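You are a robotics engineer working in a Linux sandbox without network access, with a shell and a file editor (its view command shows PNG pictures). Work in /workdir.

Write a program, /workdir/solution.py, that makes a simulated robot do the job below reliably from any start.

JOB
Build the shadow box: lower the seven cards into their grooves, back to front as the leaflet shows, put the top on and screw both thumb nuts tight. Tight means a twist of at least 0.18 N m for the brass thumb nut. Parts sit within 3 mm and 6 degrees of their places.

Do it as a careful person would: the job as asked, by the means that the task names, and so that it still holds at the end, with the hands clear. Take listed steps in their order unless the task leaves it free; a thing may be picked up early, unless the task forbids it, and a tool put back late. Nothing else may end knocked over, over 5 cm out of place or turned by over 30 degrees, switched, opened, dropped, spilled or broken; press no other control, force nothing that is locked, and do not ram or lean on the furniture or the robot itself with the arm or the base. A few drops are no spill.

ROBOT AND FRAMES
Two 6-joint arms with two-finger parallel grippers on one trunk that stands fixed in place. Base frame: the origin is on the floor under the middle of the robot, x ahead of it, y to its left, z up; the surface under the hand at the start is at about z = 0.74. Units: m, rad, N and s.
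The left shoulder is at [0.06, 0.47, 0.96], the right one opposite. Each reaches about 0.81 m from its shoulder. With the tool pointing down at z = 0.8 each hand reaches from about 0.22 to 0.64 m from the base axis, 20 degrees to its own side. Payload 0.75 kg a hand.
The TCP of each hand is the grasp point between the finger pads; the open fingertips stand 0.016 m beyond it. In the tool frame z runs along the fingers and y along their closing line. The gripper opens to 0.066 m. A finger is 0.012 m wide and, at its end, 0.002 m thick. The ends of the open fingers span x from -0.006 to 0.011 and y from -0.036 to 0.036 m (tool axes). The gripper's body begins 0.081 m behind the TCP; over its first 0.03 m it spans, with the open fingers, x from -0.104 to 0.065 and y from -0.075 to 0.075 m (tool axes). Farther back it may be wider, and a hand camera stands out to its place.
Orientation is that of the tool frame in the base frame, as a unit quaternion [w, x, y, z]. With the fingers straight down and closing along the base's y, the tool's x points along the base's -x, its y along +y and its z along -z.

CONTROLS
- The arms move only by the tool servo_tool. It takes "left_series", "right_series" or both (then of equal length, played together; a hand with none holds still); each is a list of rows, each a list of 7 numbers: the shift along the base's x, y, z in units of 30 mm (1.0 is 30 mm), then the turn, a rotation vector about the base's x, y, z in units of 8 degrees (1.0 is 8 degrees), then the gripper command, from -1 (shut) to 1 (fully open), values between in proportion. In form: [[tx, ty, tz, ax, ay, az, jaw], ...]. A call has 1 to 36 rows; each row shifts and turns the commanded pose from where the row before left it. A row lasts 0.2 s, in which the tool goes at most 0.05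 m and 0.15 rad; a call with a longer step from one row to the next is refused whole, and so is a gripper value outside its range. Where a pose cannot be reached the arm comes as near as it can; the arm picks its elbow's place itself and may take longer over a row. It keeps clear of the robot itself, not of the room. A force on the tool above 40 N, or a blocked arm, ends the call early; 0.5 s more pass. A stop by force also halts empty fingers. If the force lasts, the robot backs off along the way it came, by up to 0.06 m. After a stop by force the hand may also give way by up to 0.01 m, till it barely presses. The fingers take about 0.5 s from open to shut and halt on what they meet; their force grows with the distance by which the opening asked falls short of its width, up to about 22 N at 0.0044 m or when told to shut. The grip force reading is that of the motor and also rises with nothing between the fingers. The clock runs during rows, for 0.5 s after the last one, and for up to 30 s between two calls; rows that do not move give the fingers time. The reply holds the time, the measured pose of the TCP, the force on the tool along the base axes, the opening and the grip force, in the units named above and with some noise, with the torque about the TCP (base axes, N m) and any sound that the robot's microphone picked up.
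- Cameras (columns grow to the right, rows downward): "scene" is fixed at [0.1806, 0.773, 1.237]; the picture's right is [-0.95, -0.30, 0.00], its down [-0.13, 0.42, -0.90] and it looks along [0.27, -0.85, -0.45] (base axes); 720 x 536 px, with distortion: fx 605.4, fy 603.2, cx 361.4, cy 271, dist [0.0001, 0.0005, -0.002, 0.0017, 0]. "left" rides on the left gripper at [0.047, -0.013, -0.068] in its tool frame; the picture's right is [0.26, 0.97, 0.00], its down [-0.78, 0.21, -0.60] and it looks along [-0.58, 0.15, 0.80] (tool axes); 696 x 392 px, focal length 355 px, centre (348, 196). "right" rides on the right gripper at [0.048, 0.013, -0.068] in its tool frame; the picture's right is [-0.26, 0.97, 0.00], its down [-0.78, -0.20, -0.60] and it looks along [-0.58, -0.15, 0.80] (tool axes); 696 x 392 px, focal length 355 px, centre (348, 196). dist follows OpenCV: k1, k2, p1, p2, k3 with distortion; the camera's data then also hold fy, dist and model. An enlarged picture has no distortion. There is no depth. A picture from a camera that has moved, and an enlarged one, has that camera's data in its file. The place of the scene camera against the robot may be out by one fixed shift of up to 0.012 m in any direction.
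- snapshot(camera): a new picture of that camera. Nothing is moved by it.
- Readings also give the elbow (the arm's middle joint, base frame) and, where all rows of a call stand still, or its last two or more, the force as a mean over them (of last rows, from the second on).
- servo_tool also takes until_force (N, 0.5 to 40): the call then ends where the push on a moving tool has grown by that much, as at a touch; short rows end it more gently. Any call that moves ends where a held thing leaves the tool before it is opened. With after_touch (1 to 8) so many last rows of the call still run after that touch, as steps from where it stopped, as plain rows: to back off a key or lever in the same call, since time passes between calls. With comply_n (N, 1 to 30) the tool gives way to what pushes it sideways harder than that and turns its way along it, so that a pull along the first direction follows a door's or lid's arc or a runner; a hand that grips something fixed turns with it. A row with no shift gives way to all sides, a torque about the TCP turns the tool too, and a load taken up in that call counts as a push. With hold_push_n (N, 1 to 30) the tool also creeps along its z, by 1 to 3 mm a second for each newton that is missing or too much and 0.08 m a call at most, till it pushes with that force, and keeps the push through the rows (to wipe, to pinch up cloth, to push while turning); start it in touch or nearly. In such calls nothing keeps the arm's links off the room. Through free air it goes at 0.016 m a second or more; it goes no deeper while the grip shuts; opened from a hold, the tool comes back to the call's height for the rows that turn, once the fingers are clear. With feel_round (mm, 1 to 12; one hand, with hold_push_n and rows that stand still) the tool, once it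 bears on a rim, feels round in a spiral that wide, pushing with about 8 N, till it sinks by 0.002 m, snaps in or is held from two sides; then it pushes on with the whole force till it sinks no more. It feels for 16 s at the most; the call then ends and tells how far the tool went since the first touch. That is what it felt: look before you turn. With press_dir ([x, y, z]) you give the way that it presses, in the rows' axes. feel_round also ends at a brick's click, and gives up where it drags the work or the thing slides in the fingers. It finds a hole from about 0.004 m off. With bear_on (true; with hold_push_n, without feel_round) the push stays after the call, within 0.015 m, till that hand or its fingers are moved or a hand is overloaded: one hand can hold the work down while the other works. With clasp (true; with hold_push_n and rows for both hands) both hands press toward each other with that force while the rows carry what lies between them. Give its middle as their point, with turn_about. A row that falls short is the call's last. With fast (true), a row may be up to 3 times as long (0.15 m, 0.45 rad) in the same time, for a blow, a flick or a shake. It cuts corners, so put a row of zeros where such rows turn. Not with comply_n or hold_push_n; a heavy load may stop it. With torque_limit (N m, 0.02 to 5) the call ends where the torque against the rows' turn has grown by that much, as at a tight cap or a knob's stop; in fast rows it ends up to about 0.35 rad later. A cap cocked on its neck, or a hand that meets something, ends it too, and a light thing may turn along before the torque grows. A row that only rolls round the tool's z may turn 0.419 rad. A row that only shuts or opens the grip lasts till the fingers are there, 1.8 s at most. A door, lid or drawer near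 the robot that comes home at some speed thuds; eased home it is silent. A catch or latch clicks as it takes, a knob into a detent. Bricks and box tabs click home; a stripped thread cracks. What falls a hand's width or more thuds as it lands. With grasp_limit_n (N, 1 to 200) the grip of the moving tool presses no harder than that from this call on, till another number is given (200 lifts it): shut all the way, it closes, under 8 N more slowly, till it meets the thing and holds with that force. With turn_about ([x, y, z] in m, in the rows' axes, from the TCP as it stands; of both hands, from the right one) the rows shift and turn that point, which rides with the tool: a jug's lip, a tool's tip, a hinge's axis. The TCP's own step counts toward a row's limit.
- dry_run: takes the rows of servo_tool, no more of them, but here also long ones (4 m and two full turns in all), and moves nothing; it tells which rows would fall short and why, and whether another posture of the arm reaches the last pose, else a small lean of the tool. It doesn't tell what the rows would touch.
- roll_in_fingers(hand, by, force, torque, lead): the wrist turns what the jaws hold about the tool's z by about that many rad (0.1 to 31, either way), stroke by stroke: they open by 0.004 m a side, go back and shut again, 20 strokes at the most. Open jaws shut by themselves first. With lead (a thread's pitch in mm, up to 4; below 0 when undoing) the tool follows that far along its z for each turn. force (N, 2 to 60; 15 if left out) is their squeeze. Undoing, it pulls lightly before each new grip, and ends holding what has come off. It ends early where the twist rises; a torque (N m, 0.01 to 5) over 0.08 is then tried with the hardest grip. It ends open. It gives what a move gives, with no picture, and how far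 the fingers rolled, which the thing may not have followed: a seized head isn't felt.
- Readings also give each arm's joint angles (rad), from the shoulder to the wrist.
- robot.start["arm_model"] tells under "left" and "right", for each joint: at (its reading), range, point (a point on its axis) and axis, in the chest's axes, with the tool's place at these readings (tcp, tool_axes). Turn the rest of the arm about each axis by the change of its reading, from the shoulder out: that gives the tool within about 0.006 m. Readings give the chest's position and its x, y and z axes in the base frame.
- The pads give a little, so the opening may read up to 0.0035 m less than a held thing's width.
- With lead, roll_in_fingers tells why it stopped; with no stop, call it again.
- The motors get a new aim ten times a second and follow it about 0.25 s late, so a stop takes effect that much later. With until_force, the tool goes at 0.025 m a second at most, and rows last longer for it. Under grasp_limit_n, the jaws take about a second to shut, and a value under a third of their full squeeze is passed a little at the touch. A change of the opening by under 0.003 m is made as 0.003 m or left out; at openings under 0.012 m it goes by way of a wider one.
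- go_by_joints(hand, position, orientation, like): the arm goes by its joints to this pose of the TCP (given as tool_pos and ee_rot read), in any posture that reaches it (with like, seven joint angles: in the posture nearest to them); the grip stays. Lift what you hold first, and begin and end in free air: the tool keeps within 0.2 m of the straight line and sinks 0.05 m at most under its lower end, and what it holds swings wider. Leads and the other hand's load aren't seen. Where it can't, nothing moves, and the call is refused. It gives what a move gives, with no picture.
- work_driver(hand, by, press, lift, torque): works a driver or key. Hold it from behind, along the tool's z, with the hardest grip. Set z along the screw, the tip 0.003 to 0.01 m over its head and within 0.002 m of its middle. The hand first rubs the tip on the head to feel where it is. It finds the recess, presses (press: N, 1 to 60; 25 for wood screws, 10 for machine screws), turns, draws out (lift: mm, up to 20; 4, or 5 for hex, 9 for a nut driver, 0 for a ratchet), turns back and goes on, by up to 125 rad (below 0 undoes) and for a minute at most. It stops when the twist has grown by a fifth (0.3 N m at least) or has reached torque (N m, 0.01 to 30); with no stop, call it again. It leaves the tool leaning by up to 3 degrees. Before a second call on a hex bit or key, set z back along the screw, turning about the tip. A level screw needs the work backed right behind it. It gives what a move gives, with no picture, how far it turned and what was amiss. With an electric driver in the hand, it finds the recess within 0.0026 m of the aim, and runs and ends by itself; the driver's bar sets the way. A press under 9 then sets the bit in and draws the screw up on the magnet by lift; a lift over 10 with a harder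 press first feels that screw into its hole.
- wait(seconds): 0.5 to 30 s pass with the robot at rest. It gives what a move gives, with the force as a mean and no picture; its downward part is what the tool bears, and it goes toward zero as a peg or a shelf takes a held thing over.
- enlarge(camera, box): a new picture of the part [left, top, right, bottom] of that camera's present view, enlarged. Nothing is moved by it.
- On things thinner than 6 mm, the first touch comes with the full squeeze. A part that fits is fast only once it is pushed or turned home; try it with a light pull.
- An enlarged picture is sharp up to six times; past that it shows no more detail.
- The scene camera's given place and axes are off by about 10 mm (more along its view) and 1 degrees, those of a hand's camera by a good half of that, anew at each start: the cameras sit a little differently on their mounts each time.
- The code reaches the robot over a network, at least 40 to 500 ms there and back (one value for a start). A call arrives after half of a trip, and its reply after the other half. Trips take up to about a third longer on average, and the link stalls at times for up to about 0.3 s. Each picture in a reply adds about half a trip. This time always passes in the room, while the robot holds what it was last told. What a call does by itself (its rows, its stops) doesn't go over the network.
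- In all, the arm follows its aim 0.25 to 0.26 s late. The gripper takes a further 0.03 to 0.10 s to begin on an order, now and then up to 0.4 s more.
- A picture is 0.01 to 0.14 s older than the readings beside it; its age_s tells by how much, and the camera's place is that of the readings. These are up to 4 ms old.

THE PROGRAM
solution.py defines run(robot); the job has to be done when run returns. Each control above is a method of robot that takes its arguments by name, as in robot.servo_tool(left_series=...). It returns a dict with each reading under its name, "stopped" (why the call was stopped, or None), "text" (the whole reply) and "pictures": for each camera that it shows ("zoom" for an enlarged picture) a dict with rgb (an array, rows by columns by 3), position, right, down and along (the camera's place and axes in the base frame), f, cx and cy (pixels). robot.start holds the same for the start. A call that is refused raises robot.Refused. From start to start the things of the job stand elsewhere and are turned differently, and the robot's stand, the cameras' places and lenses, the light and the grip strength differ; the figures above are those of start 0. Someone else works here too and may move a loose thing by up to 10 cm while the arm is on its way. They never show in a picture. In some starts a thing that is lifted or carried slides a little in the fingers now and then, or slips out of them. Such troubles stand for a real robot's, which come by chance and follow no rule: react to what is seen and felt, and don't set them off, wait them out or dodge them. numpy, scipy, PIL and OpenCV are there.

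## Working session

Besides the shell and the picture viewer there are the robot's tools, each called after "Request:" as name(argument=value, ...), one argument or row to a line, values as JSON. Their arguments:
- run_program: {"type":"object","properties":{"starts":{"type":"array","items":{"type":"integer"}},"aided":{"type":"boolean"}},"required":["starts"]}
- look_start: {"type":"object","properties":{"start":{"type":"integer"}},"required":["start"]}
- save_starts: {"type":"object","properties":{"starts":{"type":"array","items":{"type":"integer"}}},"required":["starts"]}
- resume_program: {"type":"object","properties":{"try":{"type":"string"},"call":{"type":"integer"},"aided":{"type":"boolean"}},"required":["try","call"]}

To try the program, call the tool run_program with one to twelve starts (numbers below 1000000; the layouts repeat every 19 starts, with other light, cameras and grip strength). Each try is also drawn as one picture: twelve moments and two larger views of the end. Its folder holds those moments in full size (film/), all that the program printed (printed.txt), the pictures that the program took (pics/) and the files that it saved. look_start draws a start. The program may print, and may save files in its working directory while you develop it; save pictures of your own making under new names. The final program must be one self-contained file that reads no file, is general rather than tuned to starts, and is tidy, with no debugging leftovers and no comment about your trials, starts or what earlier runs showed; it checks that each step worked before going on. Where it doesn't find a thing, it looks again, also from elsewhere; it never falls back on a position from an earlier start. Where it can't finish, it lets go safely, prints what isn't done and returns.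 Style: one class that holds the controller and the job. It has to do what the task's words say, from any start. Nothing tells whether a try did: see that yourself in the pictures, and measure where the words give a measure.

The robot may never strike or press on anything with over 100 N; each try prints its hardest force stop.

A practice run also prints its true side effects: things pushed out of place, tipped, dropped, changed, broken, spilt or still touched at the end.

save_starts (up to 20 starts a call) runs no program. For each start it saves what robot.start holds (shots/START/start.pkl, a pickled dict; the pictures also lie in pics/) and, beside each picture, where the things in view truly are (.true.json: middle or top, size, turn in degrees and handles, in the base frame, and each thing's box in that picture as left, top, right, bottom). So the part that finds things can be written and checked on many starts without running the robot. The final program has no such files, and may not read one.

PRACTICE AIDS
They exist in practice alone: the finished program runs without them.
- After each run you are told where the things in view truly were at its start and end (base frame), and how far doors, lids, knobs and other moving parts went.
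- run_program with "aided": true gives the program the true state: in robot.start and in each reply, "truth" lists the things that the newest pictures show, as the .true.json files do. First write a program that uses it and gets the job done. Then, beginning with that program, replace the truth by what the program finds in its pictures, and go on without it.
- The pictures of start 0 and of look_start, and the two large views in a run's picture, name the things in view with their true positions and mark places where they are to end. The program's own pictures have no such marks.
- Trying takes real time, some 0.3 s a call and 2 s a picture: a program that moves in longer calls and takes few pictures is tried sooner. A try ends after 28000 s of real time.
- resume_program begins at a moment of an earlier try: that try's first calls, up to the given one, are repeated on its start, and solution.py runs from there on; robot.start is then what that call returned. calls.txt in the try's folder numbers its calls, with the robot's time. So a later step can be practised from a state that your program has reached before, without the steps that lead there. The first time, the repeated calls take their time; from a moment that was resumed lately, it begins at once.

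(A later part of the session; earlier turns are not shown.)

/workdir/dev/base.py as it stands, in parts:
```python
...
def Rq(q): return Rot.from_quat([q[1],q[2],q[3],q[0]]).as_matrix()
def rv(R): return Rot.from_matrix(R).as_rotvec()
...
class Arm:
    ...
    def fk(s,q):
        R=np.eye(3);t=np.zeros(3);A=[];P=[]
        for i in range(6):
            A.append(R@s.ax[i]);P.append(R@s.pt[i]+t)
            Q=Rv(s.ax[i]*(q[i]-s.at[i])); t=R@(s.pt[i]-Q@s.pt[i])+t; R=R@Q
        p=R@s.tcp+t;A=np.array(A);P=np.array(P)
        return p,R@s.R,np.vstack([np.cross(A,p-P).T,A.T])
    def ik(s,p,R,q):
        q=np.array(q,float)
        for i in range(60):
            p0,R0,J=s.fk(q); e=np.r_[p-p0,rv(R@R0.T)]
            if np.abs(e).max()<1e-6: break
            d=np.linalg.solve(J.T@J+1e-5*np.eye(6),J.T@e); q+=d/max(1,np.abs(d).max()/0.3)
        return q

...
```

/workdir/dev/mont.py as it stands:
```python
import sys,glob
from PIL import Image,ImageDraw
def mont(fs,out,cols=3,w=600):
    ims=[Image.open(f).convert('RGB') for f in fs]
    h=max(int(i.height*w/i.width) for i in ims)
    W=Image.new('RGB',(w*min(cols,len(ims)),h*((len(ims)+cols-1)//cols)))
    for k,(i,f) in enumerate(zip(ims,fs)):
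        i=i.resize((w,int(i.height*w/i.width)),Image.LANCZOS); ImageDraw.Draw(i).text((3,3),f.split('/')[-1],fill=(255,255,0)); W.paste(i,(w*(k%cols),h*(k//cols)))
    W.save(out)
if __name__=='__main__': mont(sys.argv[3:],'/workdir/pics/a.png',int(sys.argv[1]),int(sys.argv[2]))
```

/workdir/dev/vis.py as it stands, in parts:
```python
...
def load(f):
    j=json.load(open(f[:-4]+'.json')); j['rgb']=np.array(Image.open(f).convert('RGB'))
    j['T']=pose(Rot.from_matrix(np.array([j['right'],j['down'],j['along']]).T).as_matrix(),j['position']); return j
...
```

View /workdir/pics/a.png

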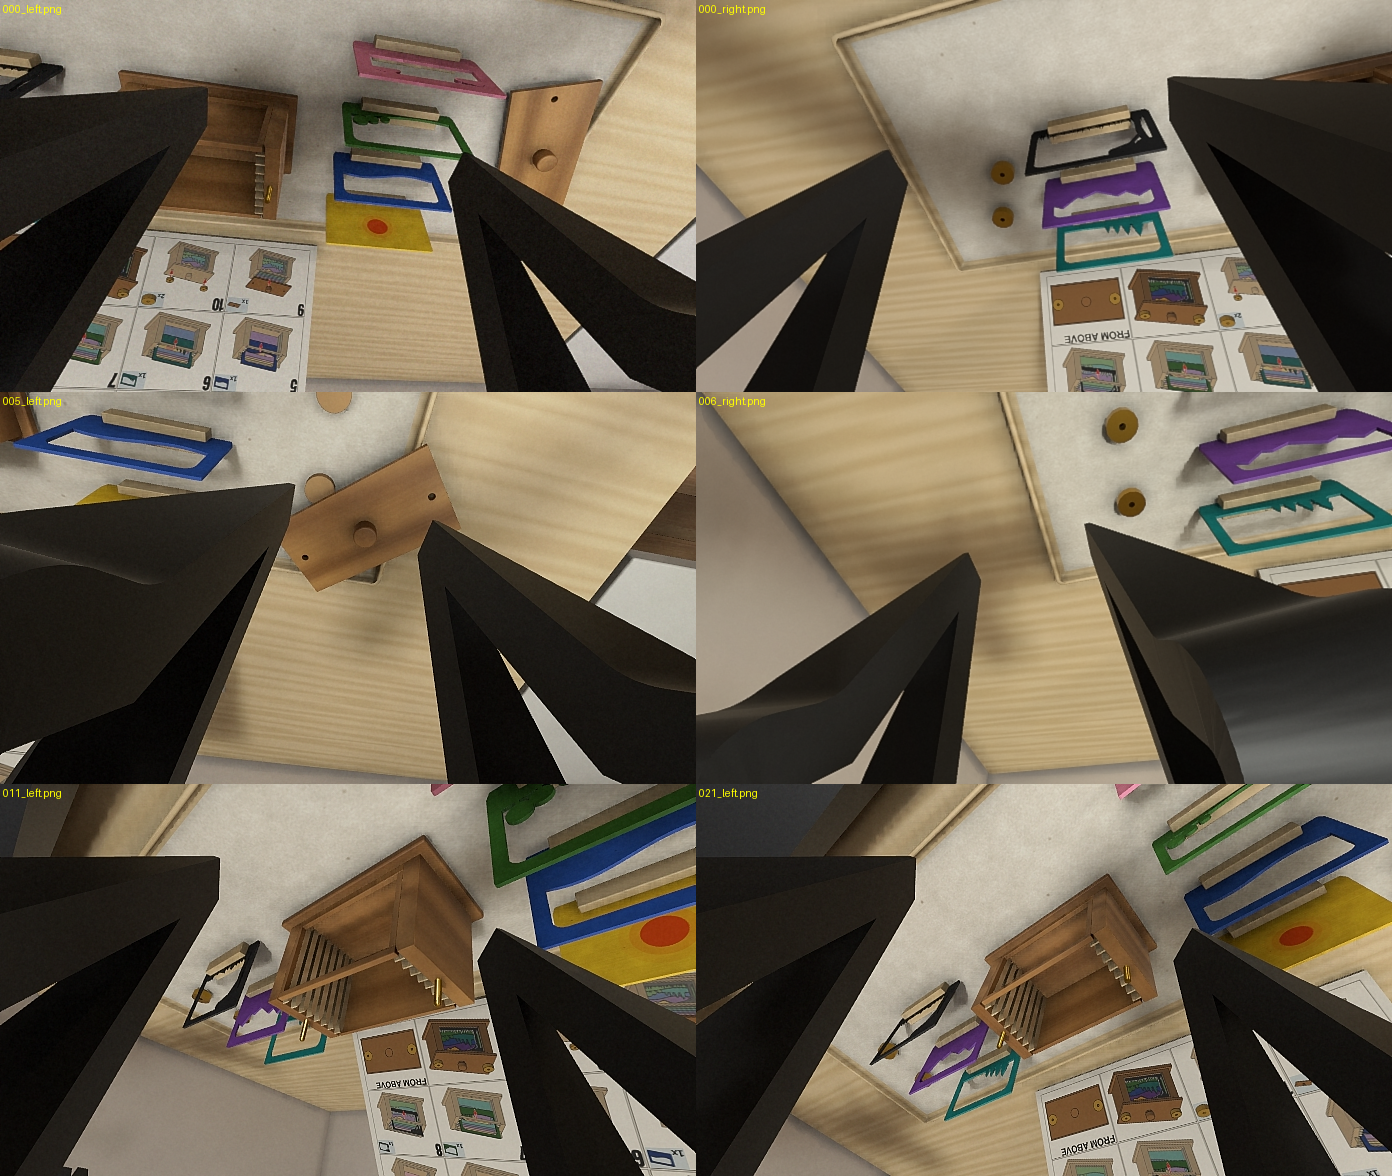

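```bash
cd /workdir && cat > t.py <<'E'
import sys; sys.path.insert(0,'dev')
from base import *
np.set_printoptions(precision=2,suppress=True,linewidth=200)
st,log=pickle.load(open('runs/010_start18/log.pkl','rb'))
K=[0,1,3,4,5,6]
print([k for k in st]); print({k:v for k,v in log[5][3].items()})
print({k:v for k,v in log[5][2].items() if k!='rgb'})
for tag,h,p,r in log[4::2]:
    A=Arm(st['arm_model'][h],np.array([0,0,.96])); q=np.array(r[h+'_joint angles'])[K]
    P,R,J=A.fk(q); q2=A.ik(np.array(r[h+'_tool_pos']),Rq(r[h+'_ee_rot']),q)
    print(h,q,(P-r[h+'_tool_pos'])*1e3,np.degrees(rv(R@Rq(r[h+'_ee_rot']).T)),(q2-q)*1e3)
E
python3 t.py; ls runs/008_start7/pics | head -40; cat runs/007_start7/solution.py; ls runs/007_start7/pics
```

```text
['stopped', 'text', 'time_s', 'left_tool_pos', 'left_ee_rot', 'left_contact_force', 'left_wrist_torque', 'left_opening', 'left_finger_force', 'left_joint angles', 'left_elbow', 'right_tool_pos', 'right_ee_rot', 'right_contact_force', 'right_wrist_torque', 'right_opening', 'right_finger_force', 'right_joint angles', 'right_elbow', 'chest position', 'chest axes', 'truth', 'pictures', 'arm_model']
{'stopped': None, 'text': "time_s: 11.7\nleft_tool_pos: [0.3802, 0.196, 0.9064]\nleft_ee_rot: [0.116, 0.701, 0.679, -0.184]\nleft_contact_force: [-8.1, 4.5, -0.7]\nleft_wrist_torque: [0.03, -0.27, 0.05]\nleft_opening: 0.0659\nleft_finger_force: 0.0\nleft_joint angles: [0.513, 0.244, 0.0, 1.848, 0.511, 0.988, -1.365]\nleft_elbow: [0.174, 0.4059, 1.237]\nright_tool_pos: [0.3509, -0.3501, 1.001]\nright_ee_rot: [-0.004, -0.002, 1.0, -0.004]\nright_contact_force: [4.5, 1.4, -0.7]\nright_wrist_torque: [0.0, -0.08, -0.02]\nright_opening: 0.0659\nright_finger_force: 0.1\nright_joint angles: [0.393, -0.119, 0.0, 1.904, -0.003, 1.367, 0.389]\nright_elbow: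 [0.082, -0.4609, 1.265]\nleft joints allow a turn about the tool's z of: [1.571, -4.363]\nchest position: [0.0, 0.0001, 0.9601]\nchest axes: [[1.0, 0.0, 0.0], [0.0, 1.0, 0.0], [0.0, 0.0, 1.0]]", 'time_s': 11.7, 'left_tool_pos': [0.3802, 0.196, 0.9064], 'left_ee_rot': [0.116, 0.701, 0.679, -0.184], 'left_contact_force': [-8.1, 4.5, -0.7], 'left_wrist_torque': [0.03, -0.27, 0.05], 'left_opening': 0.0659, 'left_finger_force': 0.0, 'left_joint angles': [0.513, 0.244, 0.0, 1.848, 0.511, 0.988, -1.365], 'left_elbow': [0.174, 0.4059, 1.237], 'right_tool_pos': [0.3509, -0.3501, 1.001], 'right_ee_rot': [-0.004, -0.002, 1.0, -0.004], 'right_contact_force': [4.5, 1.4, -0.7], 'right_wrist_torque': [0.0, -0.08, -0.02], 'right_opening': 0.0659, 'right_finger_force': 0.1, 'right_joint angles': [0.393, -0.119, 0.0, 1.904, -0.003, 1.367, 0.389], 'right_elbow': [0.082, -0.4609, 1.265], "left joints allow a turn about the tool's z of": [1.571, -4.363], 'chest position': [0.0, 0.0001, 0.9601], 'chest axes': [[1.0, 0.0, 0.0], [0.0, 1.0, 0.0], [0.0, 0.0, 1.0]], 'truth': [{'name': 'black tree card', 'centre': [0.36, -0.18, 0.787], 'size': [0.118, 0.002, 0.084], 'yaw': -90.0, 'tilt': 0, 'foot_top_z': [0.745, 0.829]}, {'name': 'green meadow card', 'centre': [0.355, 0.195, 0.787], 'size': [0.118, 0.002, 0.084], 'yaw': -90.0, 'tilt': 0, 'foot_top_z': [0.745, 0.829]}, {'name': 'teal pine wood card', 'centre': [0.48, -0.18, 0.787], 'size': [0.118, 0.002, 0.084], 'yaw': -90.0, 'tilt': 0, 'foot_top_z': [0.745, 0.829]}, {'name': 'blue hill card', 'centre': [0.415, 0.195, 0.787], 'size': [0.118, 0.002, 0.084], 'yaw': -90.0, 'tilt': 0, 'foot_top_z': [0.745, 0.829]}, {'name': 'purple mountain card', 'centre': [0.42, -0.18, 0.787], 'size': [0.118, 0.002, 0.084], 'yaw': -90.0, 'tilt': 0, 'foot_top_z': [0.745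, 0.829]}, {'name': 'pink cloud card', 'centre': [0.295, 0.195, 0.787], 'size': [0.118, 0.002, 0.084], 'yaw': -90.0, 'tilt': 0, 'foot_top_z': [0.745, 0.829]}, {'name': 'yellow sun card', 'centre': [0.475, 0.195, 0.787], 'size': [0.118, 0.002, 0.084], 'yaw': -90.0, 'tilt': 0, 'foot_top_z': [0.745, 0.829]}, {'name': 'oak top with a knob', 'centre': [0.465, 0.379, 0.767], 'size': [0.16, 0.087, 0.023], 'yaw': 130.0, 'tilt': 0, 'foot_top_z': [0.756, 0.779]}, {'name': 'brass thumb nut', 'centre': [0.455, -0.3, 0.751], 'size': [0.026, 0.026, 0.013], 'yaw': 90.0, 'tilt': 0, 'foot_top_z': [0.745, 0.758]}, {'name': 'brass thumb nut', 'centre': [0.385, -0.3, 0.751], 'size': [0.026, 0.026, 0.013], 'yaw': 90.0, 'tilt': 0, 'foot_top_z': [0.745, 0.758]}, {'name': 'grooved oak frame', 'centre': [0.399, 0.01, 0.802], 'size': [0.164, 0.094, 0.115], 'yaw': -90.0, 'tilt': 0, 'foot_top_z': [0.745, 0.86]}, {'name': 'shadow box project tray', 'centre': [0.38, 0.01, 0.75], 'size': [0.8, 0.31, 0.021], 'yaw': -90.0, 'tilt': 0, 'foot_top_z': [0.74, 0.761]}, {'name': 'shadow box leaflet', 'centre': [0.674, 0.031, 0.873], 'size': [0.42, 0.193, 0.265], 'yaw': -92.0, 'tilt': 0, 'foot_top_z': [0.74, 1.005]}]}
{'position': array([0.38, 0.27, 0.95]), 'right': array([ 0.96,  0.18, -0.19]), 'down': array([ 0.26, -0.47,  0.84]), 'along': array([ 0.07, -0.86, -0.5 ]), 'f': 354.8, 'cx': 348.0, 'cy': 196.0, 'age_s': 0.045}
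left [ 0.96 -0.02  2.08  0.11  0.72  0.  ] [-0.03 -0.08 -0.02] [-0.02 -0.01 -0.06] [ 0.12 -0.03 -0.16 -0.91  0.48  1.82]
left [ 0.79  0.6   0.95  0.04  1.76 -0.78] [ 0.33  0.37 -0.11] [-0.   -0.01 -0.04] [ 0.91  0.27 -0.82  0.29  0.6   1.57]
left [0.92 0.22 1.42 0.15 1.53 0.05] [ 0.37 -0.02 -0.09] [-0.07 -0.01  0.02] [ 0.95 -0.12 -0.19 -0.58  1.22  0.85]
left [ 0.84  0.41  1.31  0.13  1.28 -0.75] [ 0.58 -0.04 -0.19] [-0.05 -0.06  0.06] [ 0.71 -0.56  0.13  0.2   1.83 -0.18]
left [0.84 0.45 1.26 0.11 1.32 0.81] [ 0.18  0.07 -0.17] [0.04 0.03 0.08] [ 0.29 -0.85  0.87  0.21 -0.78 -1.16]
left [0.85 0.44 1.26 0.1  1.32 2.4 ] [0.75 0.14 0.51] [-0.1  -0.05 -0.01] [ 1.57  0.08  1.42 -0.71  0.12  1.92]
left [0.76 0.48 1.44 0.78 0.82 1.9 ] [ 0.04 -0.26  0.84] [-0.08 -0.03 -0.1 ] [ 0.19  0.13  2.1  -0.73 -2.05  1.05]
right [1.   0.05 2.01 0.08 0.73 0.06] [-0.24  0.02  0.03] [ 0.02 -0.    0.1 ] [-0.2   0.48 -0.58 -1.05  0.32  2.26]
right [ 0.82  0.67  0.81  0.04  1.82 -0.75] [ 0.12 -0.12  0.44] [ 0.06 -0.08  0.03] [ 0.16  1.76 -1.45  0.48  1.46  0.82]
right [0.96 0.27 1.34 0.14 1.56 0.09] [-0.32  0.19  0.35] [ 0.07 -0.14  0.03] [-1.43  1.78 -1.26  1.23  1.92 -0.69]
right [ 0.85  0.47  1.22  0.13  1.32 -0.73] [ 0.28 -0.8   0.02] [0.02 0.05 0.03] [ 1.9   1.41 -2.29 -1.27  0.33  2.71]
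right [0.87 0.5  1.16 0.1  1.36 0.85] [-0.29  0.47  0.04] [-0.01 -0.14  0.14] [-1.71  0.3  -0.35  1.86  1.48  0.71]
right [0.87 0.5  1.16 0.1  1.35 2.42] [0.07 0.05 0.56] [ 0.01 -0.13  0.09] [-0.51  0.93  0.3   1.47  0.21  0.92]
right [0.79 0.52 1.37 0.76 0.82 1.95] [-0.43 -0.14  0.19] [0.01 0.06 0.  ] [-0.17  1.21 -1.46 -0.64 -0.42 -0.34]
000_left.json
000_left.png
000_right.json
000_right.png
000_scene.json
000_scene.png
005_left.json
005_left.png
006_right.json
006_right.png
008_left.json
008_left.png
009_right.json
009_right.png
011_left.json
011_left.png
013_right.json
013_right.png
015_left.json
015_left.png
016_right.json
016_right.png
018_left.json
018_left.png
019_right.json
019_right.png
023_left.json
023_left.png
026_left.json
026_left.png
028_left.json
028_left.png
030_left.json
030_left.png
033_left.json
033_left.png
035_left.json
035_left.png
037_left.json
037_left.png
import sys; sys.path.insert(0,'/workdir/dev')
from base import *
def proj(p,X):
    d=np.array(X)-p['position']; z=d@p['along']
    return np.array([p['cx']+p['f']*(d@p['right'])/z,p['cy']+p['f']*(d@p['down'])/z])
def run(robot):
    b=B(robot)
    b.go('left',[0.3,0.45,1.05],ori(0))
    b.go('right',[0.3,-0.45,1.05],ori(0))
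    sc=robot.start['pictures']['scene']
    for t in robot.start['truth']:
        if 'shadow' in t['name']: continue
        u=proj(sc,t['centre']); w=80 if 'frame' in t['name'] else 66
        b.call('enlarge',camera='scene',box=[int(u[0]-w),int(u[1]-w*.75),int(u[0]+w),int(u[1]+w*.75)]); print(t['name'])
    F=[np.array(t['centre']) for t in robot.start['truth'] if 'frame' in t['name']][0]
    for h,sg in (('right',1),('left',-1)):
        p,R=look_pose(robot.start,h,F+[0,0.055*sg,0.035],75*sg,35,0.2)
        b.go(h,p,R); b.go(h,p,R)
        b.call('snapshot',camera=h)
        b.call('enlarge',camera=h,box=[248,126,448,266])
        b.go(h,[0.3,-0.3*sg,1.05],ori(0))
000_left.json
000_left.png
000_right.json
000_right.png
000_scene.json
000_scene.png
004_zoom.json
004_zoom.png
005_zoom.json
005_zoom.png
006_zoom.json
006_zoom.png
007_zoom.json
007_zoom.png
008_zoom.json
008_zoom.png
009_zoom.json
009_zoom.png
010_zoom.json
010_zoom.png
011_zoom.json
011_zoom.png
012_zoom.json
012_zoom.png
013_zoom.json
013_zoom.png
014_zoom.json
014_zoom.png
018_right.json
018_right.png
019_zoom.json
019_zoom.png
024_left.json
024_left.png
026_zoom.json
026_zoom.png
```

```bash
cd /workdir && cat runs/007_start7/pics/018_right.json; echo; cat runs/007_start7/pics/019_zoom.json; echo; cat runs/007_start7/calls.txt | tail -12; python3 dev/mont.py 3 480 runs/007_start7/pics/0{04,05,06,07,08,09,10,11,12}_zoom.png
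```

```text
{"position": [0.4077, -0.0921, 0.9513], "right": [-0.9156, 0.3652, 0.168], "down": [0.3411, 0.4842, 0.8057], "along": [0.2129, 0.7951, -0.5679], "f": 354.8, "cx": 348.0, "cy": 196.0, "age_s": 0.037}
{"position": [0.4078, -0.092, 0.9514], "right": [-0.9157, 0.365, 0.1679], "down": [0.3408, 0.4842, 0.8058], "along": [0.2128, 0.7952, -0.5678], "f": 993.4, "cx": 348.0, "cy": 196.0, "age_s": 0.034}
12 9.8 s enlarge
13 10.2 s enlarge
14 14.4 s servo_tool
15 15.6 s servo_tool
16 15.9 s snapshot
17 16.5 s enlarge
18 20.1 s servo_tool
19 23.9 s servo_tool
20 24.9 s servo_tool
21 25.3 s snapshot
22 25.7 s enlarge
23 29.4 s servo_tool
```

View /workdir/pics/a.png

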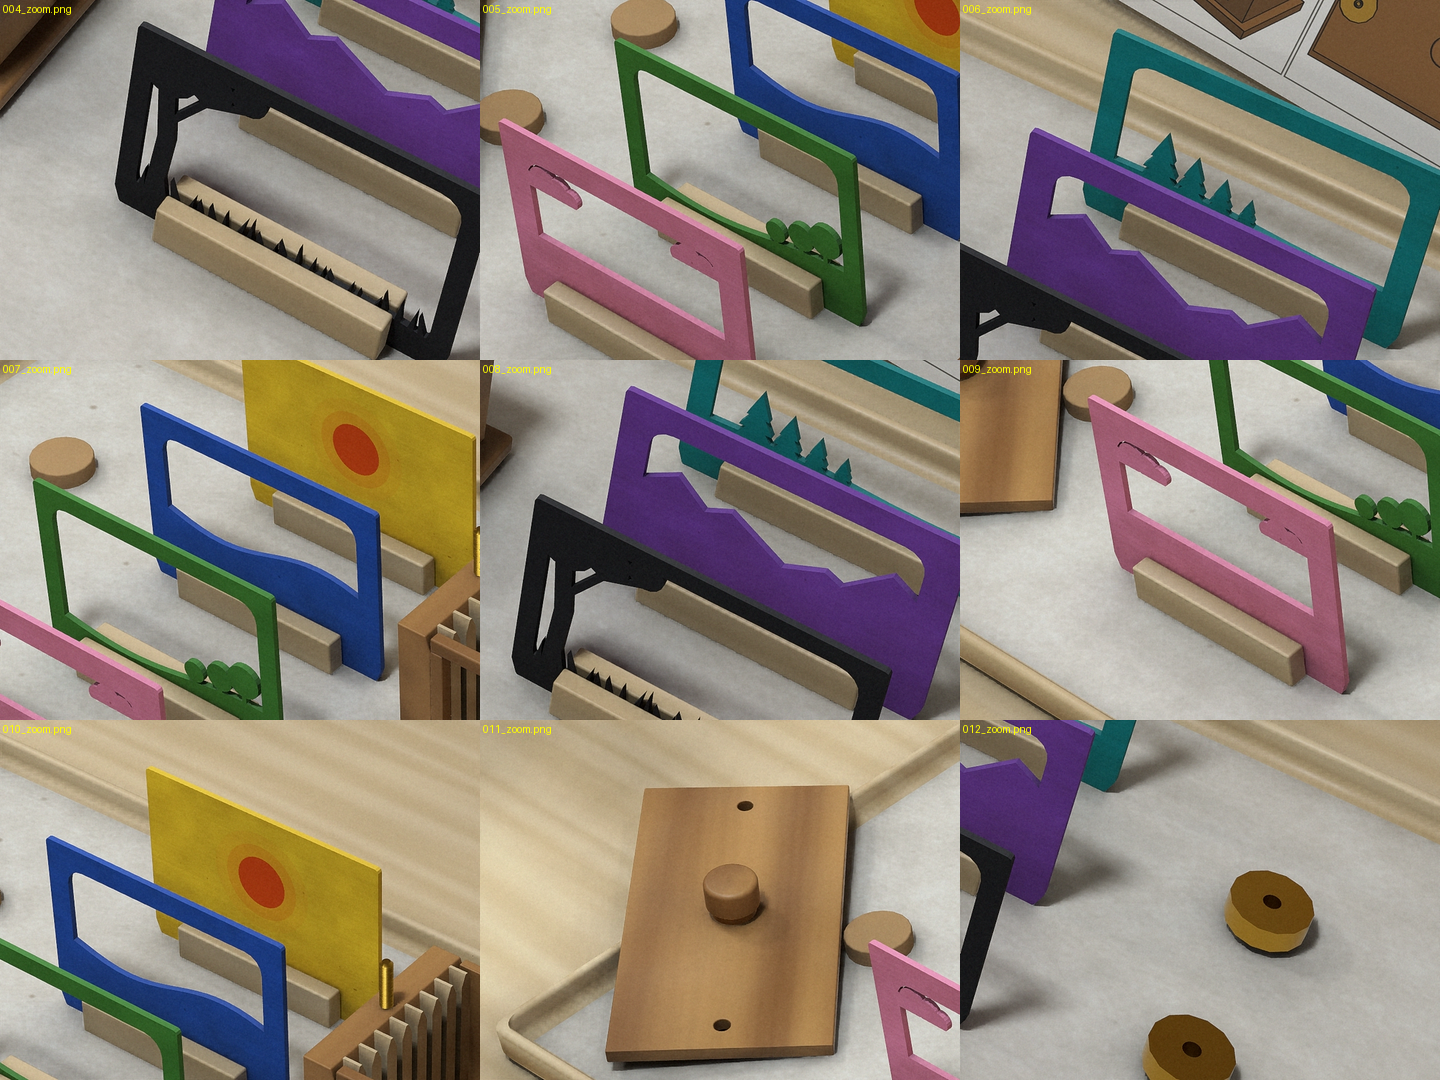

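```bash
mkdir -p /workdir/src && cd /workdir/src && cat > a_geometry.py <<'E'
"""Build the shadow box: seven cards into their grooves, the top on, both thumb nuts tight.

Every part is found by its colour and then measured by fitting an outline model to the edges in a
hand camera's picture. The arms' joint offsets are calibrated on the frame. While one hand sets a
part in, the other one watches it and the frame together.
"""
import cv2
import numpy as np
from numpy.linalg import inv, norm
from scipy.optimize import least_squares
from scipy.spatial.transform import Rotation

MM = 0.001
DEG = np.pi / 180
SIDE = {"left": 1, "right": -1}
OTHER = {"left": "right", "right": "left"}
DOWN = np.diag([-1.0, 1.0, -1.0])
JOINTS = [0, 1, 3, 4, 5, 6]
OPEN = 0.066


class Trouble(Exception):
    """A step could not be done."""


# Poses are 4 x 4 matrices.

def rotmat(vector):
    return cv2.Rodrigues(np.array(vector, float))[0]


def rotvec(matrix):
    return Rotation.from_matrix(matrix).as_rotvec()


def pose(place=(0, 0, 0), axes=np.eye(3)):
    result = np.eye(4)
    result[:3, :3], result[:3, 3] = axes, place
    return result


def shift(x=0, y=0, z=0):
    return pose((x, y, z))


def level(place, yaw):
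    return pose(place, rotmat([0, 0, yaw]))


def yaw_of(T):
    return np.arctan2(T[1, 0] - T[0, 1], T[0, 0] + T[1, 1])


def twist(step):
    return pose(step[:3], rotmat(step[3:]))


def untwist(T):
    return np.r_[T[:3, 3], rotvec(T[:3, :3])]


def apply(T, points):
    return np.asarray(points) @ T[:3, :3].T + T[:3, 3]


def unit(vectors):
    return vectors / np.maximum(norm(vectors, axis=-1, keepdims=True), 1e-12)


def wrap(angle, period=2 * np.pi):
    return (angle + period / 2) % period - period / 2


def tool_pose(place, yaw, lean=(0, 0)):
    """The tool pointing down, turned by yaw and then leant about the x and y axes."""
    return pose(place, rotmat([*lean, 0]) @ rotmat([0, 0, yaw]) @ DOWN)


def tool_angles(T):
    """Yaw and lean of a tool pose."""
    axis = np.cross([0, 0, -1], T[:3, 2])
    lean = unit(axis) * np.arctan2(norm(axis), -T[2, 2])
    return np.r_[yaw_of(rotmat(-lean) @ T[:3, :3] @ DOWN), lean[:2]]


def between(start, end, pace):
    """Poses along the straight way from start to end, one for each row."""
    a, b = (np.r_[T[:3, 3], tool_angles(T)] for T in (start, end))
    turn = abs(b[3] - a[3]) + norm(b[4:] - a[4:])
    count = int(max(norm(b[:3] - a[:3]) / pace, turn / min(0.12, 5 * pace))) + 1
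    return [tool_pose(v[:3], v[3], v[4:]) for v in np.linspace(a, b, count + 1)[1:]]


def forward(arm, angles):
    """The tool's pose and its Jacobian."""
    T, axes, points = np.eye(4), [], []
    for axis, point, angle in zip(arm["axes"], arm["points"], angles - arm["zero"]):
        axes.append(T[:3, :3] @ axis)
        points.append(apply(T, point))
        turn = rotmat(axis * angle)
        T = T @ pose(point - turn @ point, turn)
    T = T @ arm["tool"]
    return T, np.hstack([np.cross(axes, T[:3, 3] - points), axes]).T


def inverse(arm, goal, angles):
    """The joint angles next to the given ones that put the tool at goal."""
    for _ in range(40):
        T, J = forward(arm, angles)
        error = np.r_[goal[:3, 3] - T[:3, 3], rotvec(goal[:3, :3] @ T[:3, :3].T)]
        if np.abs(error).max() < 1e-5:
            break
        step = np.linalg.solve(J.T @ J + 1e-5 * np.eye(6), J.T @ error)
        angles = angles + step / max(1, np.abs(step).max() / 0.3)
    return angles
E
cat > b_models.py <<'E'
# A model is a set of convex solids with their edges. Sizes are given in mm.

def loft(low, high, fine=False):
    """The solid between two polygons. The edges of a fine one are fitted only from close by."""
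    low, high = np.array(low, float) * MM, np.array(high, float) * MM
    n = len(low)
    k = np.arange(n)
    after = np.roll(k, -1)
    caps = [np.cross(p[1] - p[0], p[2] - p[1]) for p in (low, high)]
    normals = unit(np.vstack([np.cross(low[after] - low, high - low)] + caps))
    anchors = np.vstack([low, low[0], high[0]])
    corners = np.vstack([low, high])
    normals *= np.sign(((anchors - corners.mean(0)) * normals).sum(1))[:, None]
    return dict(corners=corners, planes=np.c_[normals, (normals * anchors).sum(1)],
                a=np.vstack([low, low, high]), b=np.vstack([high, low[after], high[after]]),
                n1=normals[np.r_[k, k, k]], n2=normals[np.r_[np.roll(k, 1), [n] * n, [n + 1] * n]],
                fine=np.full(3 * n, fine))


def rectangle(x, y, z):
    return [(x[0], y[0], z), (x[1], y[0], z), (x[1], y[1], z), (x[0], y[1], z)]


def block(x, y, z, fine=False):
    return loft(rectangle(x, y, z[0]), rectangle(x, y, z[1]), fine)


def cone(x, y, z, radii, fine=False, sides=16):
    a = np.arange(sides) * 2 * np.pi / sides
    return loft(*[np.c_[x + r * np.cos(a), y + r * np.sin(a), np.full(sides, h)] for r, h in zip(radii, z)], fine)


def model(solids):
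    result = {key: np.concatenate([s[key] for s in solids]) for key in ("a", "b", "n1", "n2", "fine", "planes")}
    result["crease"] = (result["n1"] * result["n2"]).sum(1) < 0.8
    result["hulls"] = [s["corners"] for s in solids]
    result["first"] = np.cumsum([0] + [len(s["planes"]) for s in solids[:-1]])
    return result


def frame_model():
    """Origin under the middle of the base, x toward the back."""
    inside, rail = (-59.5, 59.5), (-38.8, -34)
    solids = [block((-46.7, 46.7), (-81.2, 81.2), (0, 7)), block((34.8, 38.8), inside, (7, 92)),
              block(rail, inside, (86.5, 92)), block(rail, inside, (7, 14.2), True)]
    for s in (1, -1):
        wall = [(59.5, 7), (74, 7), (74, 92), (61.6, 92), (59.5, 86.5)]
        solids += [loft(*[[(x, s * y, z) for y, z in wall] for x in (-38.7, 38.7)]),
                   block(rail, (s * 54.6, s * 59.5), (14.2, 86.5), True),
                   cone(0.5, s * 67, (92, 111), (2.5, 2.5), sides=12),
                   cone(0.5, s * 67, (111, 114), (2.5, 1), True, 12)]
        rib = [(-2.9, 7), (2.9, 7), (2.9, 86.5), (0.7, 92), (-0.7, 92), (-2.9, 86.5)]
        for middle in np.arange(8) * 9 - 31:
            solids.append(loft(*[[(middle + x, s * y, z) for x, z in rib] for y in (54.5, 61.6)], True))
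    return model(solids)


def card_model():
    """Origin in the middle of the lower edge, x through the card."""
    outline = [(-56.8, 0), (56.8, 0), (59, 7), (59, 84), (-59, 84), (-59, 7)]
    return model([loft(*[[(x, y, z) for y, z in outline] for x in (-1.2, 1.2)])])


def finger_model(opening):
    """The ends of both fingers in the tool's frame; only their outlines count as edges."""
    half, solids = opening / MM / 2, []
    for s in (1, -1):
        finger = loft(rectangle((-1.07, 8.83), (s * (half - 0.05), s * (half + 1.53)), 16),
                      rectangle((-13.82, 15.93), (s * (half + 3.46), s * (half + 17.68)), -20))
        solids.append({**finger, **{key: finger[key][:8] for key in ("a", "b", "n1", "n2", "fine")}})
    fingers = model(solids)
    fingers["crease"][:] = False
    return fingers


FRAME, CARD = frame_model(), card_model()
E
cat > c_fit.py <<'E'
# Fitting models to pictures. T is the pose of the model in the camera's frame.

def project(pic, points):
    return pic["f"] * points[..., :2] / np.maximum(points[..., 2:], 1e-3) + [pic["cx"], pic["cy"]]


def hidden(shape, eye, points, margin):
    """Which of the points the shape, grown by margin, hides from the eye."""
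    normals, distance = shape["planes"][:, :3], shape["planes"][:, 3] + margin
    slope = (eye - points) @ normals.T
    t = (distance - points @ normals.T) / np.where(np.abs(slope) < 1e-12, 1e-12, slope)
    enter = np.maximum.reduceat(np.where(slope < 0, t, 0), shape["first"], axis=1)
    leave = np.minimum.reduceat(np.where(slope >= 0, t, 1), shape["first"], axis=1)
    return (np.maximum(enter, 0) < np.minimum(leave, 1)).any(1)


def edge_points(pic, shape, T, spacing, fine=True, blockers=()):
    """Points on the edges in view, with their pixels and the edges' normals in the picture."""
    eye = inv(T)[:3, 3]
    a, b = shape["a"], shape["b"]
    front1, front2 = (((eye - a) * shape[n]).sum(1) > 0 for n in ("n1", "n2"))
    edges = np.flatnonzero(((front1 != front2) | (front1 & shape["crease"])) & (fine | ~shape["fine"]))
    along = project(pic, apply(T, b[edges])) - project(pic, apply(T, a[edges]))
    length = norm(along, axis=1)
    count = np.clip(np.round(length / spacing), length > 2, 150).astype(int)
    owner = np.repeat(np.arange(len(edges)), count)
    t = (np.arange(len(owner)) - (np.cumsum(count) - count)[owner] + 0.5) / count[owner]
    points = a[edges][owner] + t[:, None] * (b - a)[edges][owner]
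    seen = apply(T, points)
    pixels = project(pic, seen)
    size = np.array(pic["tone"].shape[1::-1])
    keep = (seen[:, 2] > 0.02) & ((pixels > 4) & (pixels < size - 4)).all(1)
    keep[keep] = pic["clear"][tuple(pixels[keep, ::-1].astype(int).T)]
    keep[keep] = ~hidden(shape, eye, points[keep], -0.25 * MM)
    for other, place in blockers:
        back = inv(place)
        keep[keep] = ~hidden(other, back[:3, 3], apply(back, seen[keep]), 0.5 * MM)
    return points[keep], pixels[keep], (unit(along)[:, ::-1] * [-1, 1])[owner][keep]


def nearby_edges(pic, pixels, normals, reach):
    """Offsets and strengths of the three strongest edges along each normal."""
    steps = np.arange(-reach - 2, reach + 2.01, 0.5)
    profile = 0
    for aside in (-2, 0, 2):
        at = (pixels + aside * normals[:, ::-1] * [1, -1])[:, None] + steps[:, None] * normals[:, None]
        profile += cv2.remap(pic["tone"], np.float32(at), None, cv2.INTER_LINEAR, borderMode=cv2.BORDER_REPLICATE) / 3
    slope = np.sqrt(((profile[:, 2:] - profile[:, :-2]) ** 2).reshape(len(pixels), len(steps) - 2, -1).mean(2))
    middle = slope[:, 1:-1]
    peaks = np.where((middle > slope[:, :-2]) & (middle >= slope[:, 2:]) & (middle > 0.012), middle, 0)
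    k = np.argsort(-peaks, axis=1)[:, :3]
    strength = np.take_along_axis(peaks, k, 1)
    strength[strength < 0.25 * strength[:, :1]] = 0
    a, b, c = (np.take_along_axis(slope, k + i, 1) for i in range(3))
    offsets = steps[k + 2] + 0.25 * (a - c) / np.minimum(a - 2 * b + c, -1e-9)
    return np.where(strength > 0, offsets, 1e3), strength


def refine(pic, shape, T, spread, blockers=(), reaches=(8, 5, 3, 2)):
    """Pull the model onto the nearest edges; spread is how far it may shift and turn in its own axes.

    Returns the pose, the share of its edges that were found, and the fit's information matrix.
    """
    start, prior = inv(T), np.diag(np.array(spread, float) ** -2)
    for reach in reaches:
        points, pixels, normals = edge_points(pic, shape, T, 6, reach < 4, blockers)
        if len(points) < 10:
            return T, 0, prior
        offsets, strength = nearby_edges(pic, pixels, normals, reach)
        targets = (pixels * normals).sum(1)[:, None] + offsets
        for width in np.linspace(reach, max(reach / 2, 1.3), 4):
            seen = apply(T, points)
            misses = targets - (project(pic, seen) * normals).sum(1)[:, None]
            weights = np.minimum(strength / 0.05, 1) * np.maximum(1 - (misses / width) ** 2, 0) ** 2
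            best = np.arange(len(points)), weights.argmax(1)
            miss, weight = misses[best], weights[best]
            depth = seen[:, 2:]
            pull = pic["f"] / depth * np.c_[normals, -(normals * seen[:, :2] / depth).sum(1)] @ T[:3, :3]
            J = np.c_[pull, np.cross(points, pull)] / width
            information = J.T @ (J * weight[:, None]) + prior
            T = T @ twist(np.linalg.solve(information, J.T @ (weight * miss) / width - prior @ untwist(start @ T)))
    return T, weight.mean(), information


def edge_maps(pic, cell=3):
    """For twelve directions, a coarse map of how well the picture's edges agree with it."""
    if "maps" not in pic:
        tone = np.atleast_3d(pic["tone"])
        gx, gy = (np.atleast_3d(cv2.Sobel(tone, cv2.CV_32F, *d, scale=1 / 8)) for d in ((1, 0), (0, 1)))
        xx, yy, xy = (cv2.blur(v.mean(2), (3, 3)) for v in (gx * gx, gy * gy, gx * gy))
        size = np.hypot(xx - yy, 2 * xy) + 1e-9
        strong = np.minimum(np.sqrt(size) / 0.03, 1)
        pic["maps"] = []
        for angle in np.arange(12, dtype=np.float32) * np.float32(np.pi / 6):
            agree = strong * np.maximum(((xx - yy) * np.cos(angle) + 2 * xy * np.sin(angle)) / size, 0) ** 4
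            agree = cv2.GaussianBlur(cv2.dilate(agree, np.ones((cell + 1, cell + 1))), (0, 0), cell / 2)[::cell, ::cell]
            pic["maps"].append(agree - 0.6 * cv2.GaussianBlur(agree, (0, 0), 6))
    return pic["maps"]


def fit(pic, shape, guesses, radius, spread, blockers=(), slide=False, reaches=(8, 5, 3, 2), cell=3):
    """Move each guess over the picture by up to radius pixels and refine the likeliest ones.

    A guess is moved by turning it about the camera or, with slide, by shifting it.
    """
    n = int(radius / cell) + 1
    maps = [np.pad(m, n + 1) for m in edge_maps(pic, cell)]
    found = []
    for T in guesses:
        points, pixels, normals = edge_points(pic, shape, T, 3 * cell, False, blockers)
        if len(points) < 10:
            continue
        directions = np.round(np.arctan2(normals[:, 1], normals[:, 0]) / np.pi * 12).astype(int) % 12
        cells = np.round(pixels / cell).astype(int) + 1
        votes = sum(maps[d][v:v + 2 * n + 1, u:u + 2 * n + 1] for (u, v), d in zip(cells, directions))
        move = (np.array(np.unravel_index(votes.argmax(), votes.shape))[::-1] - n) * cell
        ray = np.r_[pixels.mean(0) - [pic["cx"], pic["cy"]], pic["f"]]
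        if slide:
            moved = shift(*move / pic["f"] / np.mean(1 / apply(T, points)[:, 2]))
        else:
            moved = pose(axes=rotmat(np.cross(unit(ray), unit(ray + [*move, 0]))))
        found.append((votes.max() / len(points), moved @ T))
    found.sort(key=lambda item: -item[0])
    fits = [refine(pic, shape, T, spread, blockers, reaches) for _, T in found[:4]]
    return max(fits, key=lambda item: item[1], default=(None, 0, None))


def toned(pic, image):
    """The picture with its edges taken from another image."""
    plain = {key: value for key, value in pic.items() if key != "maps"}
    return {**plain, "tone": cv2.GaussianBlur(np.float32(image), (0, 0), 0.8)}
E
cat > /workdir/dev/build.py <<'E'
import glob
src='\n\n'.join(open(f).read() for f in sorted(glob.glob('/workdir/src/[a-z]_*.py')))
import re
src=re.sub(r'\n{3,}(    (?:def |# |@))',r'\n\n\1',src)
open('/workdir/dev/job.py','w').write(src)
E
cat > e_robot.py <<'E'
class ShadowBox:
    """The controller of both arms and the job."""

    def __init__(self, robot):
        self.robot = robot
        self.state = robot.start
        self.arms, self.mounts, self.eyes, self.offsets, self.jaws = {}, {}, {}, {}, {}
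        chest = pose(self.state["chest position"], Rotation.from_matrix(np.transpose(self.state["chest axes"])).as_matrix())
        for hand in SIDE:
            given = self.state["arm_model"][hand]
            axes = Rotation.from_matrix(np.transpose(given["tool_axes"])).as_matrix()
            self.arms[hand] = dict(zero=np.array(given["at"])[JOINTS], tool=chest @ pose(given["tcp"], axes),
                                   axes=unit(np.array(given["axis"])[JOINTS]) @ chest[:3, :3].T,
                                   points=apply(chest, np.array(given["point"])[JOINTS]))
            self.mounts[hand] = inv(self.reading(hand)) @ self.stated_camera(self.state["pictures"][hand])
            self.eyes[hand] = self.mounts[hand]
            self.offsets[hand] = np.zeros(6)
            self.jaws[hand] = OPEN
        self.stiction = {hand: 0.022 for hand in SIDE}

    # The arms

    def call(self, name, **arguments):
        reply = getattr(self.robot, name)(**arguments)
        if "left_tool_pos" in reply:
            self.state = reply
        return reply

    def reading(self, hand):
        w, x, y, z = self.state[hand + "_ee_rot"]
        return pose(self.state[hand + "_tool_pos"], Rotation.from_quat([x, y, z, w]).as_matrix())

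    def angles(self, hand):
        """The joint readings, sharpened by the tool's reading."""
        return inverse(self.arms[hand], self.reading(hand), np.array(self.state[hand + "_joint angles"])[JOINTS])

    def tool(self, hand):
        """Where the tool truly is."""
        return forward(self.arms[hand], self.angles(hand) + self.offsets[hand])[0]

    def stretch(self, hand, T):
        """The distance from the shoulder to the wrist with the tool at T."""
        arm = self.arms[hand]
        return norm(apply(T @ inv(arm["tool"]), arm["points"][4]) - arm["points"][1])

    def row(self, hand, step=np.zeros(6)):
        return [*(step[:3] / 0.03).tolist(), *(step[3:] / (8 * DEG)).tolist(), 2 * self.jaws[hand] / OPEN - 1]

    def move(self, hand, *goals, pace=0.03, jaw=None, **options):
        """Go straight through the goals; the shoulder's friction is overcome by leading it."""
        arm, offsets, stiction = self.arms[hand], self.offsets[hand], self.stiction[hand]
        if jaw is not None:
            self.jaws[hand] = jaw
        path = [self.tool(hand)]
        for goal in goals:
            path += between(path[-1], goal, pace)
        angles, lead = self.angles(hand), 0.0
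        aims = [angles]
        for T in path[1:] + path[-1:]:
            before, angles = angles, inverse(arm, T, angles + offsets) - offsets
            lead = np.clip(lead + np.clip(20 * (angles[1] - before[1]), -stiction, stiction), -stiction, stiction)
            aims.append(angles + lead * np.eye(6)[1])
        aims = [forward(arm, aim)[0] for aim in aims + [angles]]
        rows = [self.row(hand, np.r_[b[:3, 3] - a[:3, 3], rotvec(b[:3, :3] @ a[:3, :3].T)]) for a, b in zip(aims, aims[1:])]
        for first in range(0, len(rows), 36):
            stopped = self.call("servo_tool", **{hand + "_series": rows[first:first + 36]}, **options)["stopped"]
            if stopped:
                return stopped
        return None

    def miss(self, hand, goal):
        """How far the tool is from the goal: the distance, and the angle."""
        error = untwist(inv(goal) @ self.tool(hand))
        return norm(error[:3]), norm(error[3:])

    def settle(self, hand, goal, within=1.2 * MM, tries=4):
        for _ in range(tries):
            distance, angle = self.miss(hand, goal)
            if distance < within and angle < 8 * within:
                break
            self.move(hand, goal, pace=0.015)

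    def grip(self, hand, opening, rows=3, **options):
        self.jaws[hand] = opening
        self.call("servo_tool", **{hand + "_series": [self.row(hand)] * rows}, **options)
        return self.state[hand + "_opening"]

    # The cameras

    @staticmethod
    def stated_camera(picture):
        axes = np.transpose([picture[key] for key in ("right", "down", "along")])
        return pose(picture["position"], Rotation.from_matrix(axes).as_matrix())

    def viewpoint(self, hand, target, azimuth, dip, distance):
        """The tool pose from which the hand's camera looks at the target."""
        eye = self.mounts[hand]
        along = np.array([np.cos(azimuth) * np.cos(dip), np.sin(azimuth) * np.cos(dip), -np.sin(dip)])
        across = np.array([-np.sin(azimuth), np.cos(azimuth), 0])
        own_along = eye[:3, 2]
        own_across = unit(np.array([0, 1, 0]) - own_along * own_along[1])
        axes = np.transpose([along, across, np.cross(along, across)]) @ [own_along, own_across, np.cross(own_along, own_across)]
        return pose(target - distance * along - axes @ eye[:3, 3], axes)

    def look(self, hand, target=None, zoom=1):
        """A picture by the hand's camera, enlarged round the target if one is given."""
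        if target is None:
            given = self.call("snapshot", camera=hand)["pictures"][hand]
            turned = np.eye(4)
        else:
            whole = self.robot.start["pictures"][hand]
            size = np.array(whole["rgb"].shape[1::-1])
            half = size / zoom / 2
            middle = project(whole, apply(inv(self.tool(hand) @ self.eyes[hand]), target))
            middle = np.clip(middle, half, size - half)
            box = [int(v) for v in np.round(np.r_[middle - half, middle + half])]
            given = self.call("enlarge", camera=hand, box=box)["pictures"]["zoom"]
            turned = pose(axes=(inv(self.reading(hand) @ self.mounts[hand]) @ self.stated_camera(given))[:3, :3])
        pic = {key: given[key] for key in ("rgb", "f", "cx", "cy")}
        pic.update(hand=hand, angles=self.angles(hand), opening=self.state[hand + "_opening"], turned=turned)
        return self.develop(pic)

    def develop(self, pic):
        return pic
E
cd /workdir && python3 dev/build.py && cat > dev/harness.py <<'E'
import sys,pickle,time,traceback,numpy as np
sys.path.insert(0,'/workdir/dev')
import job
from job import *
np.set_printoptions(precision=2,suppress=True,linewidth=200)
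class Dev(ShadowBox):
    def __init__(s,robot):
        s.ncall=0; s.pics=[]; s.out=open('log.txt','w'); s.t0=time.time(); s.tag=''; s.moves=[]
        super().__init__(robot)
    def say(s,*a):
        print('%3d %5.1f'%(s.ncall,s.state['time_s']),*a,file=s.out,flush=True)
    def call(s,name,**k):
        r=super().call(name,**k); s.ncall+=1
        if name not in('servo_tool','snapshot','enlarge','wait') or r['stopped']:
            s.say('  ',name,'STOP' if r['stopped'] else '',r['stopped'],[l for l in r['text'].split('\n') if not l.startswith(('left_','right_','chest','time_s','truth','left joints','right joints'))])
        return r
    def move(s,hand,*goals,**k):
        q0=s.angles(hand); r=super().move(hand,*goals,**k); T=s.tool(hand); g=goals[-1]
        q1=s.angles(hand); qg=inverse(s.arms[hand],g,q1+s.offsets[hand])-s.offsets[hand]
        s.moves.append((hand,q0,qg,q1))
        s.say('  mv',hand,np.round(g[:3,3]*1e3),np.round(tool_angles(g)/DEG),'err',np.round((T[:3,3]-g[:3,3])*1e3,1),'%.1fdeg'%(s.miss(hand,g)[1]/DEG),'st %.3f'%s.stretch(hand,g),'F',s.state[hand+'_contact_force'],'op',s.state[hand+'_opening'])
        return r
    def look(s,hand,*a,**k):
        p=super().look(hand,*a,**k)
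        s.pics.append({**{k:p[k] for k in ('f','cx','cy','hand','angles','opening','turned')},'png':cv2.imencode('.png',p['rgb'])[1],'tag':s.tag,'call':s.ncall,'truth':s.state.get('truth'),'both':{h:(s.angles(h),s.state[h+'_opening']) for h in SIDE}})
        return p
    def dump(s,name='log.pkl'):
        d={k:v for k,v in s.__dict__.items() if k not in('robot','out')}
        if name!='log.pkl': d['pics']=[]
        d['start']=s.robot.start
        pickle.dump(d,open(name,'wb'))
def restore(f):
    d=pickle.load(open(f,'rb')); s=Dev.__new__(Dev); s.__dict__.update(d); s.out=sys.stdout
    s.robot=type('R',(),{'start':d['start']})
    for p in s.pics: p['rgb']=cv2.imdecode(p['png'],1)
    return s
E
cat > solution.py <<'E'
import sys; sys.path.insert(0,'/workdir/dev')
from harness import *
def run(robot):
    s=Dev(robot)
    try:
        F=[np.array(t['centre']) for t in robot.start['truth'] if 'frame' in t['name']]
        for h,sg in SIDE.items():
            s.tag='side'; s.move(h,s.viewpoint(h,np.array([0.47,0.28*sg,0.77]),0,55*DEG,0.38)); s.look(h)
        for h,sg in SIDE.items():
            s.tag='mid'; s.move(h,s.viewpoint(h,np.array([0.47,-0.03+0.03*sg,0.78]),-30*DEG*sg,50*DEG,0.38)); s.look(h)
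        F+=[np.array(t['centre']) for t in s.state['truth'] if 'frame' in t['name']]
        for h,sg in SIDE.items():
            for az,el,d in ((15,40,0.28),(60,30,0.28),(45,55,0.26)):
                s.tag='cal'; s.move(h,s.viewpoint(h,F[0],-az*DEG*sg,el*DEG,d)); s.look(h,F[0],1.3)
            s.move(h,s.viewpoint(h,np.array([0.47,0.28*sg,0.77]),0,55*DEG,0.38))
    finally: s.dump()
E
```

```text
(no output)
```

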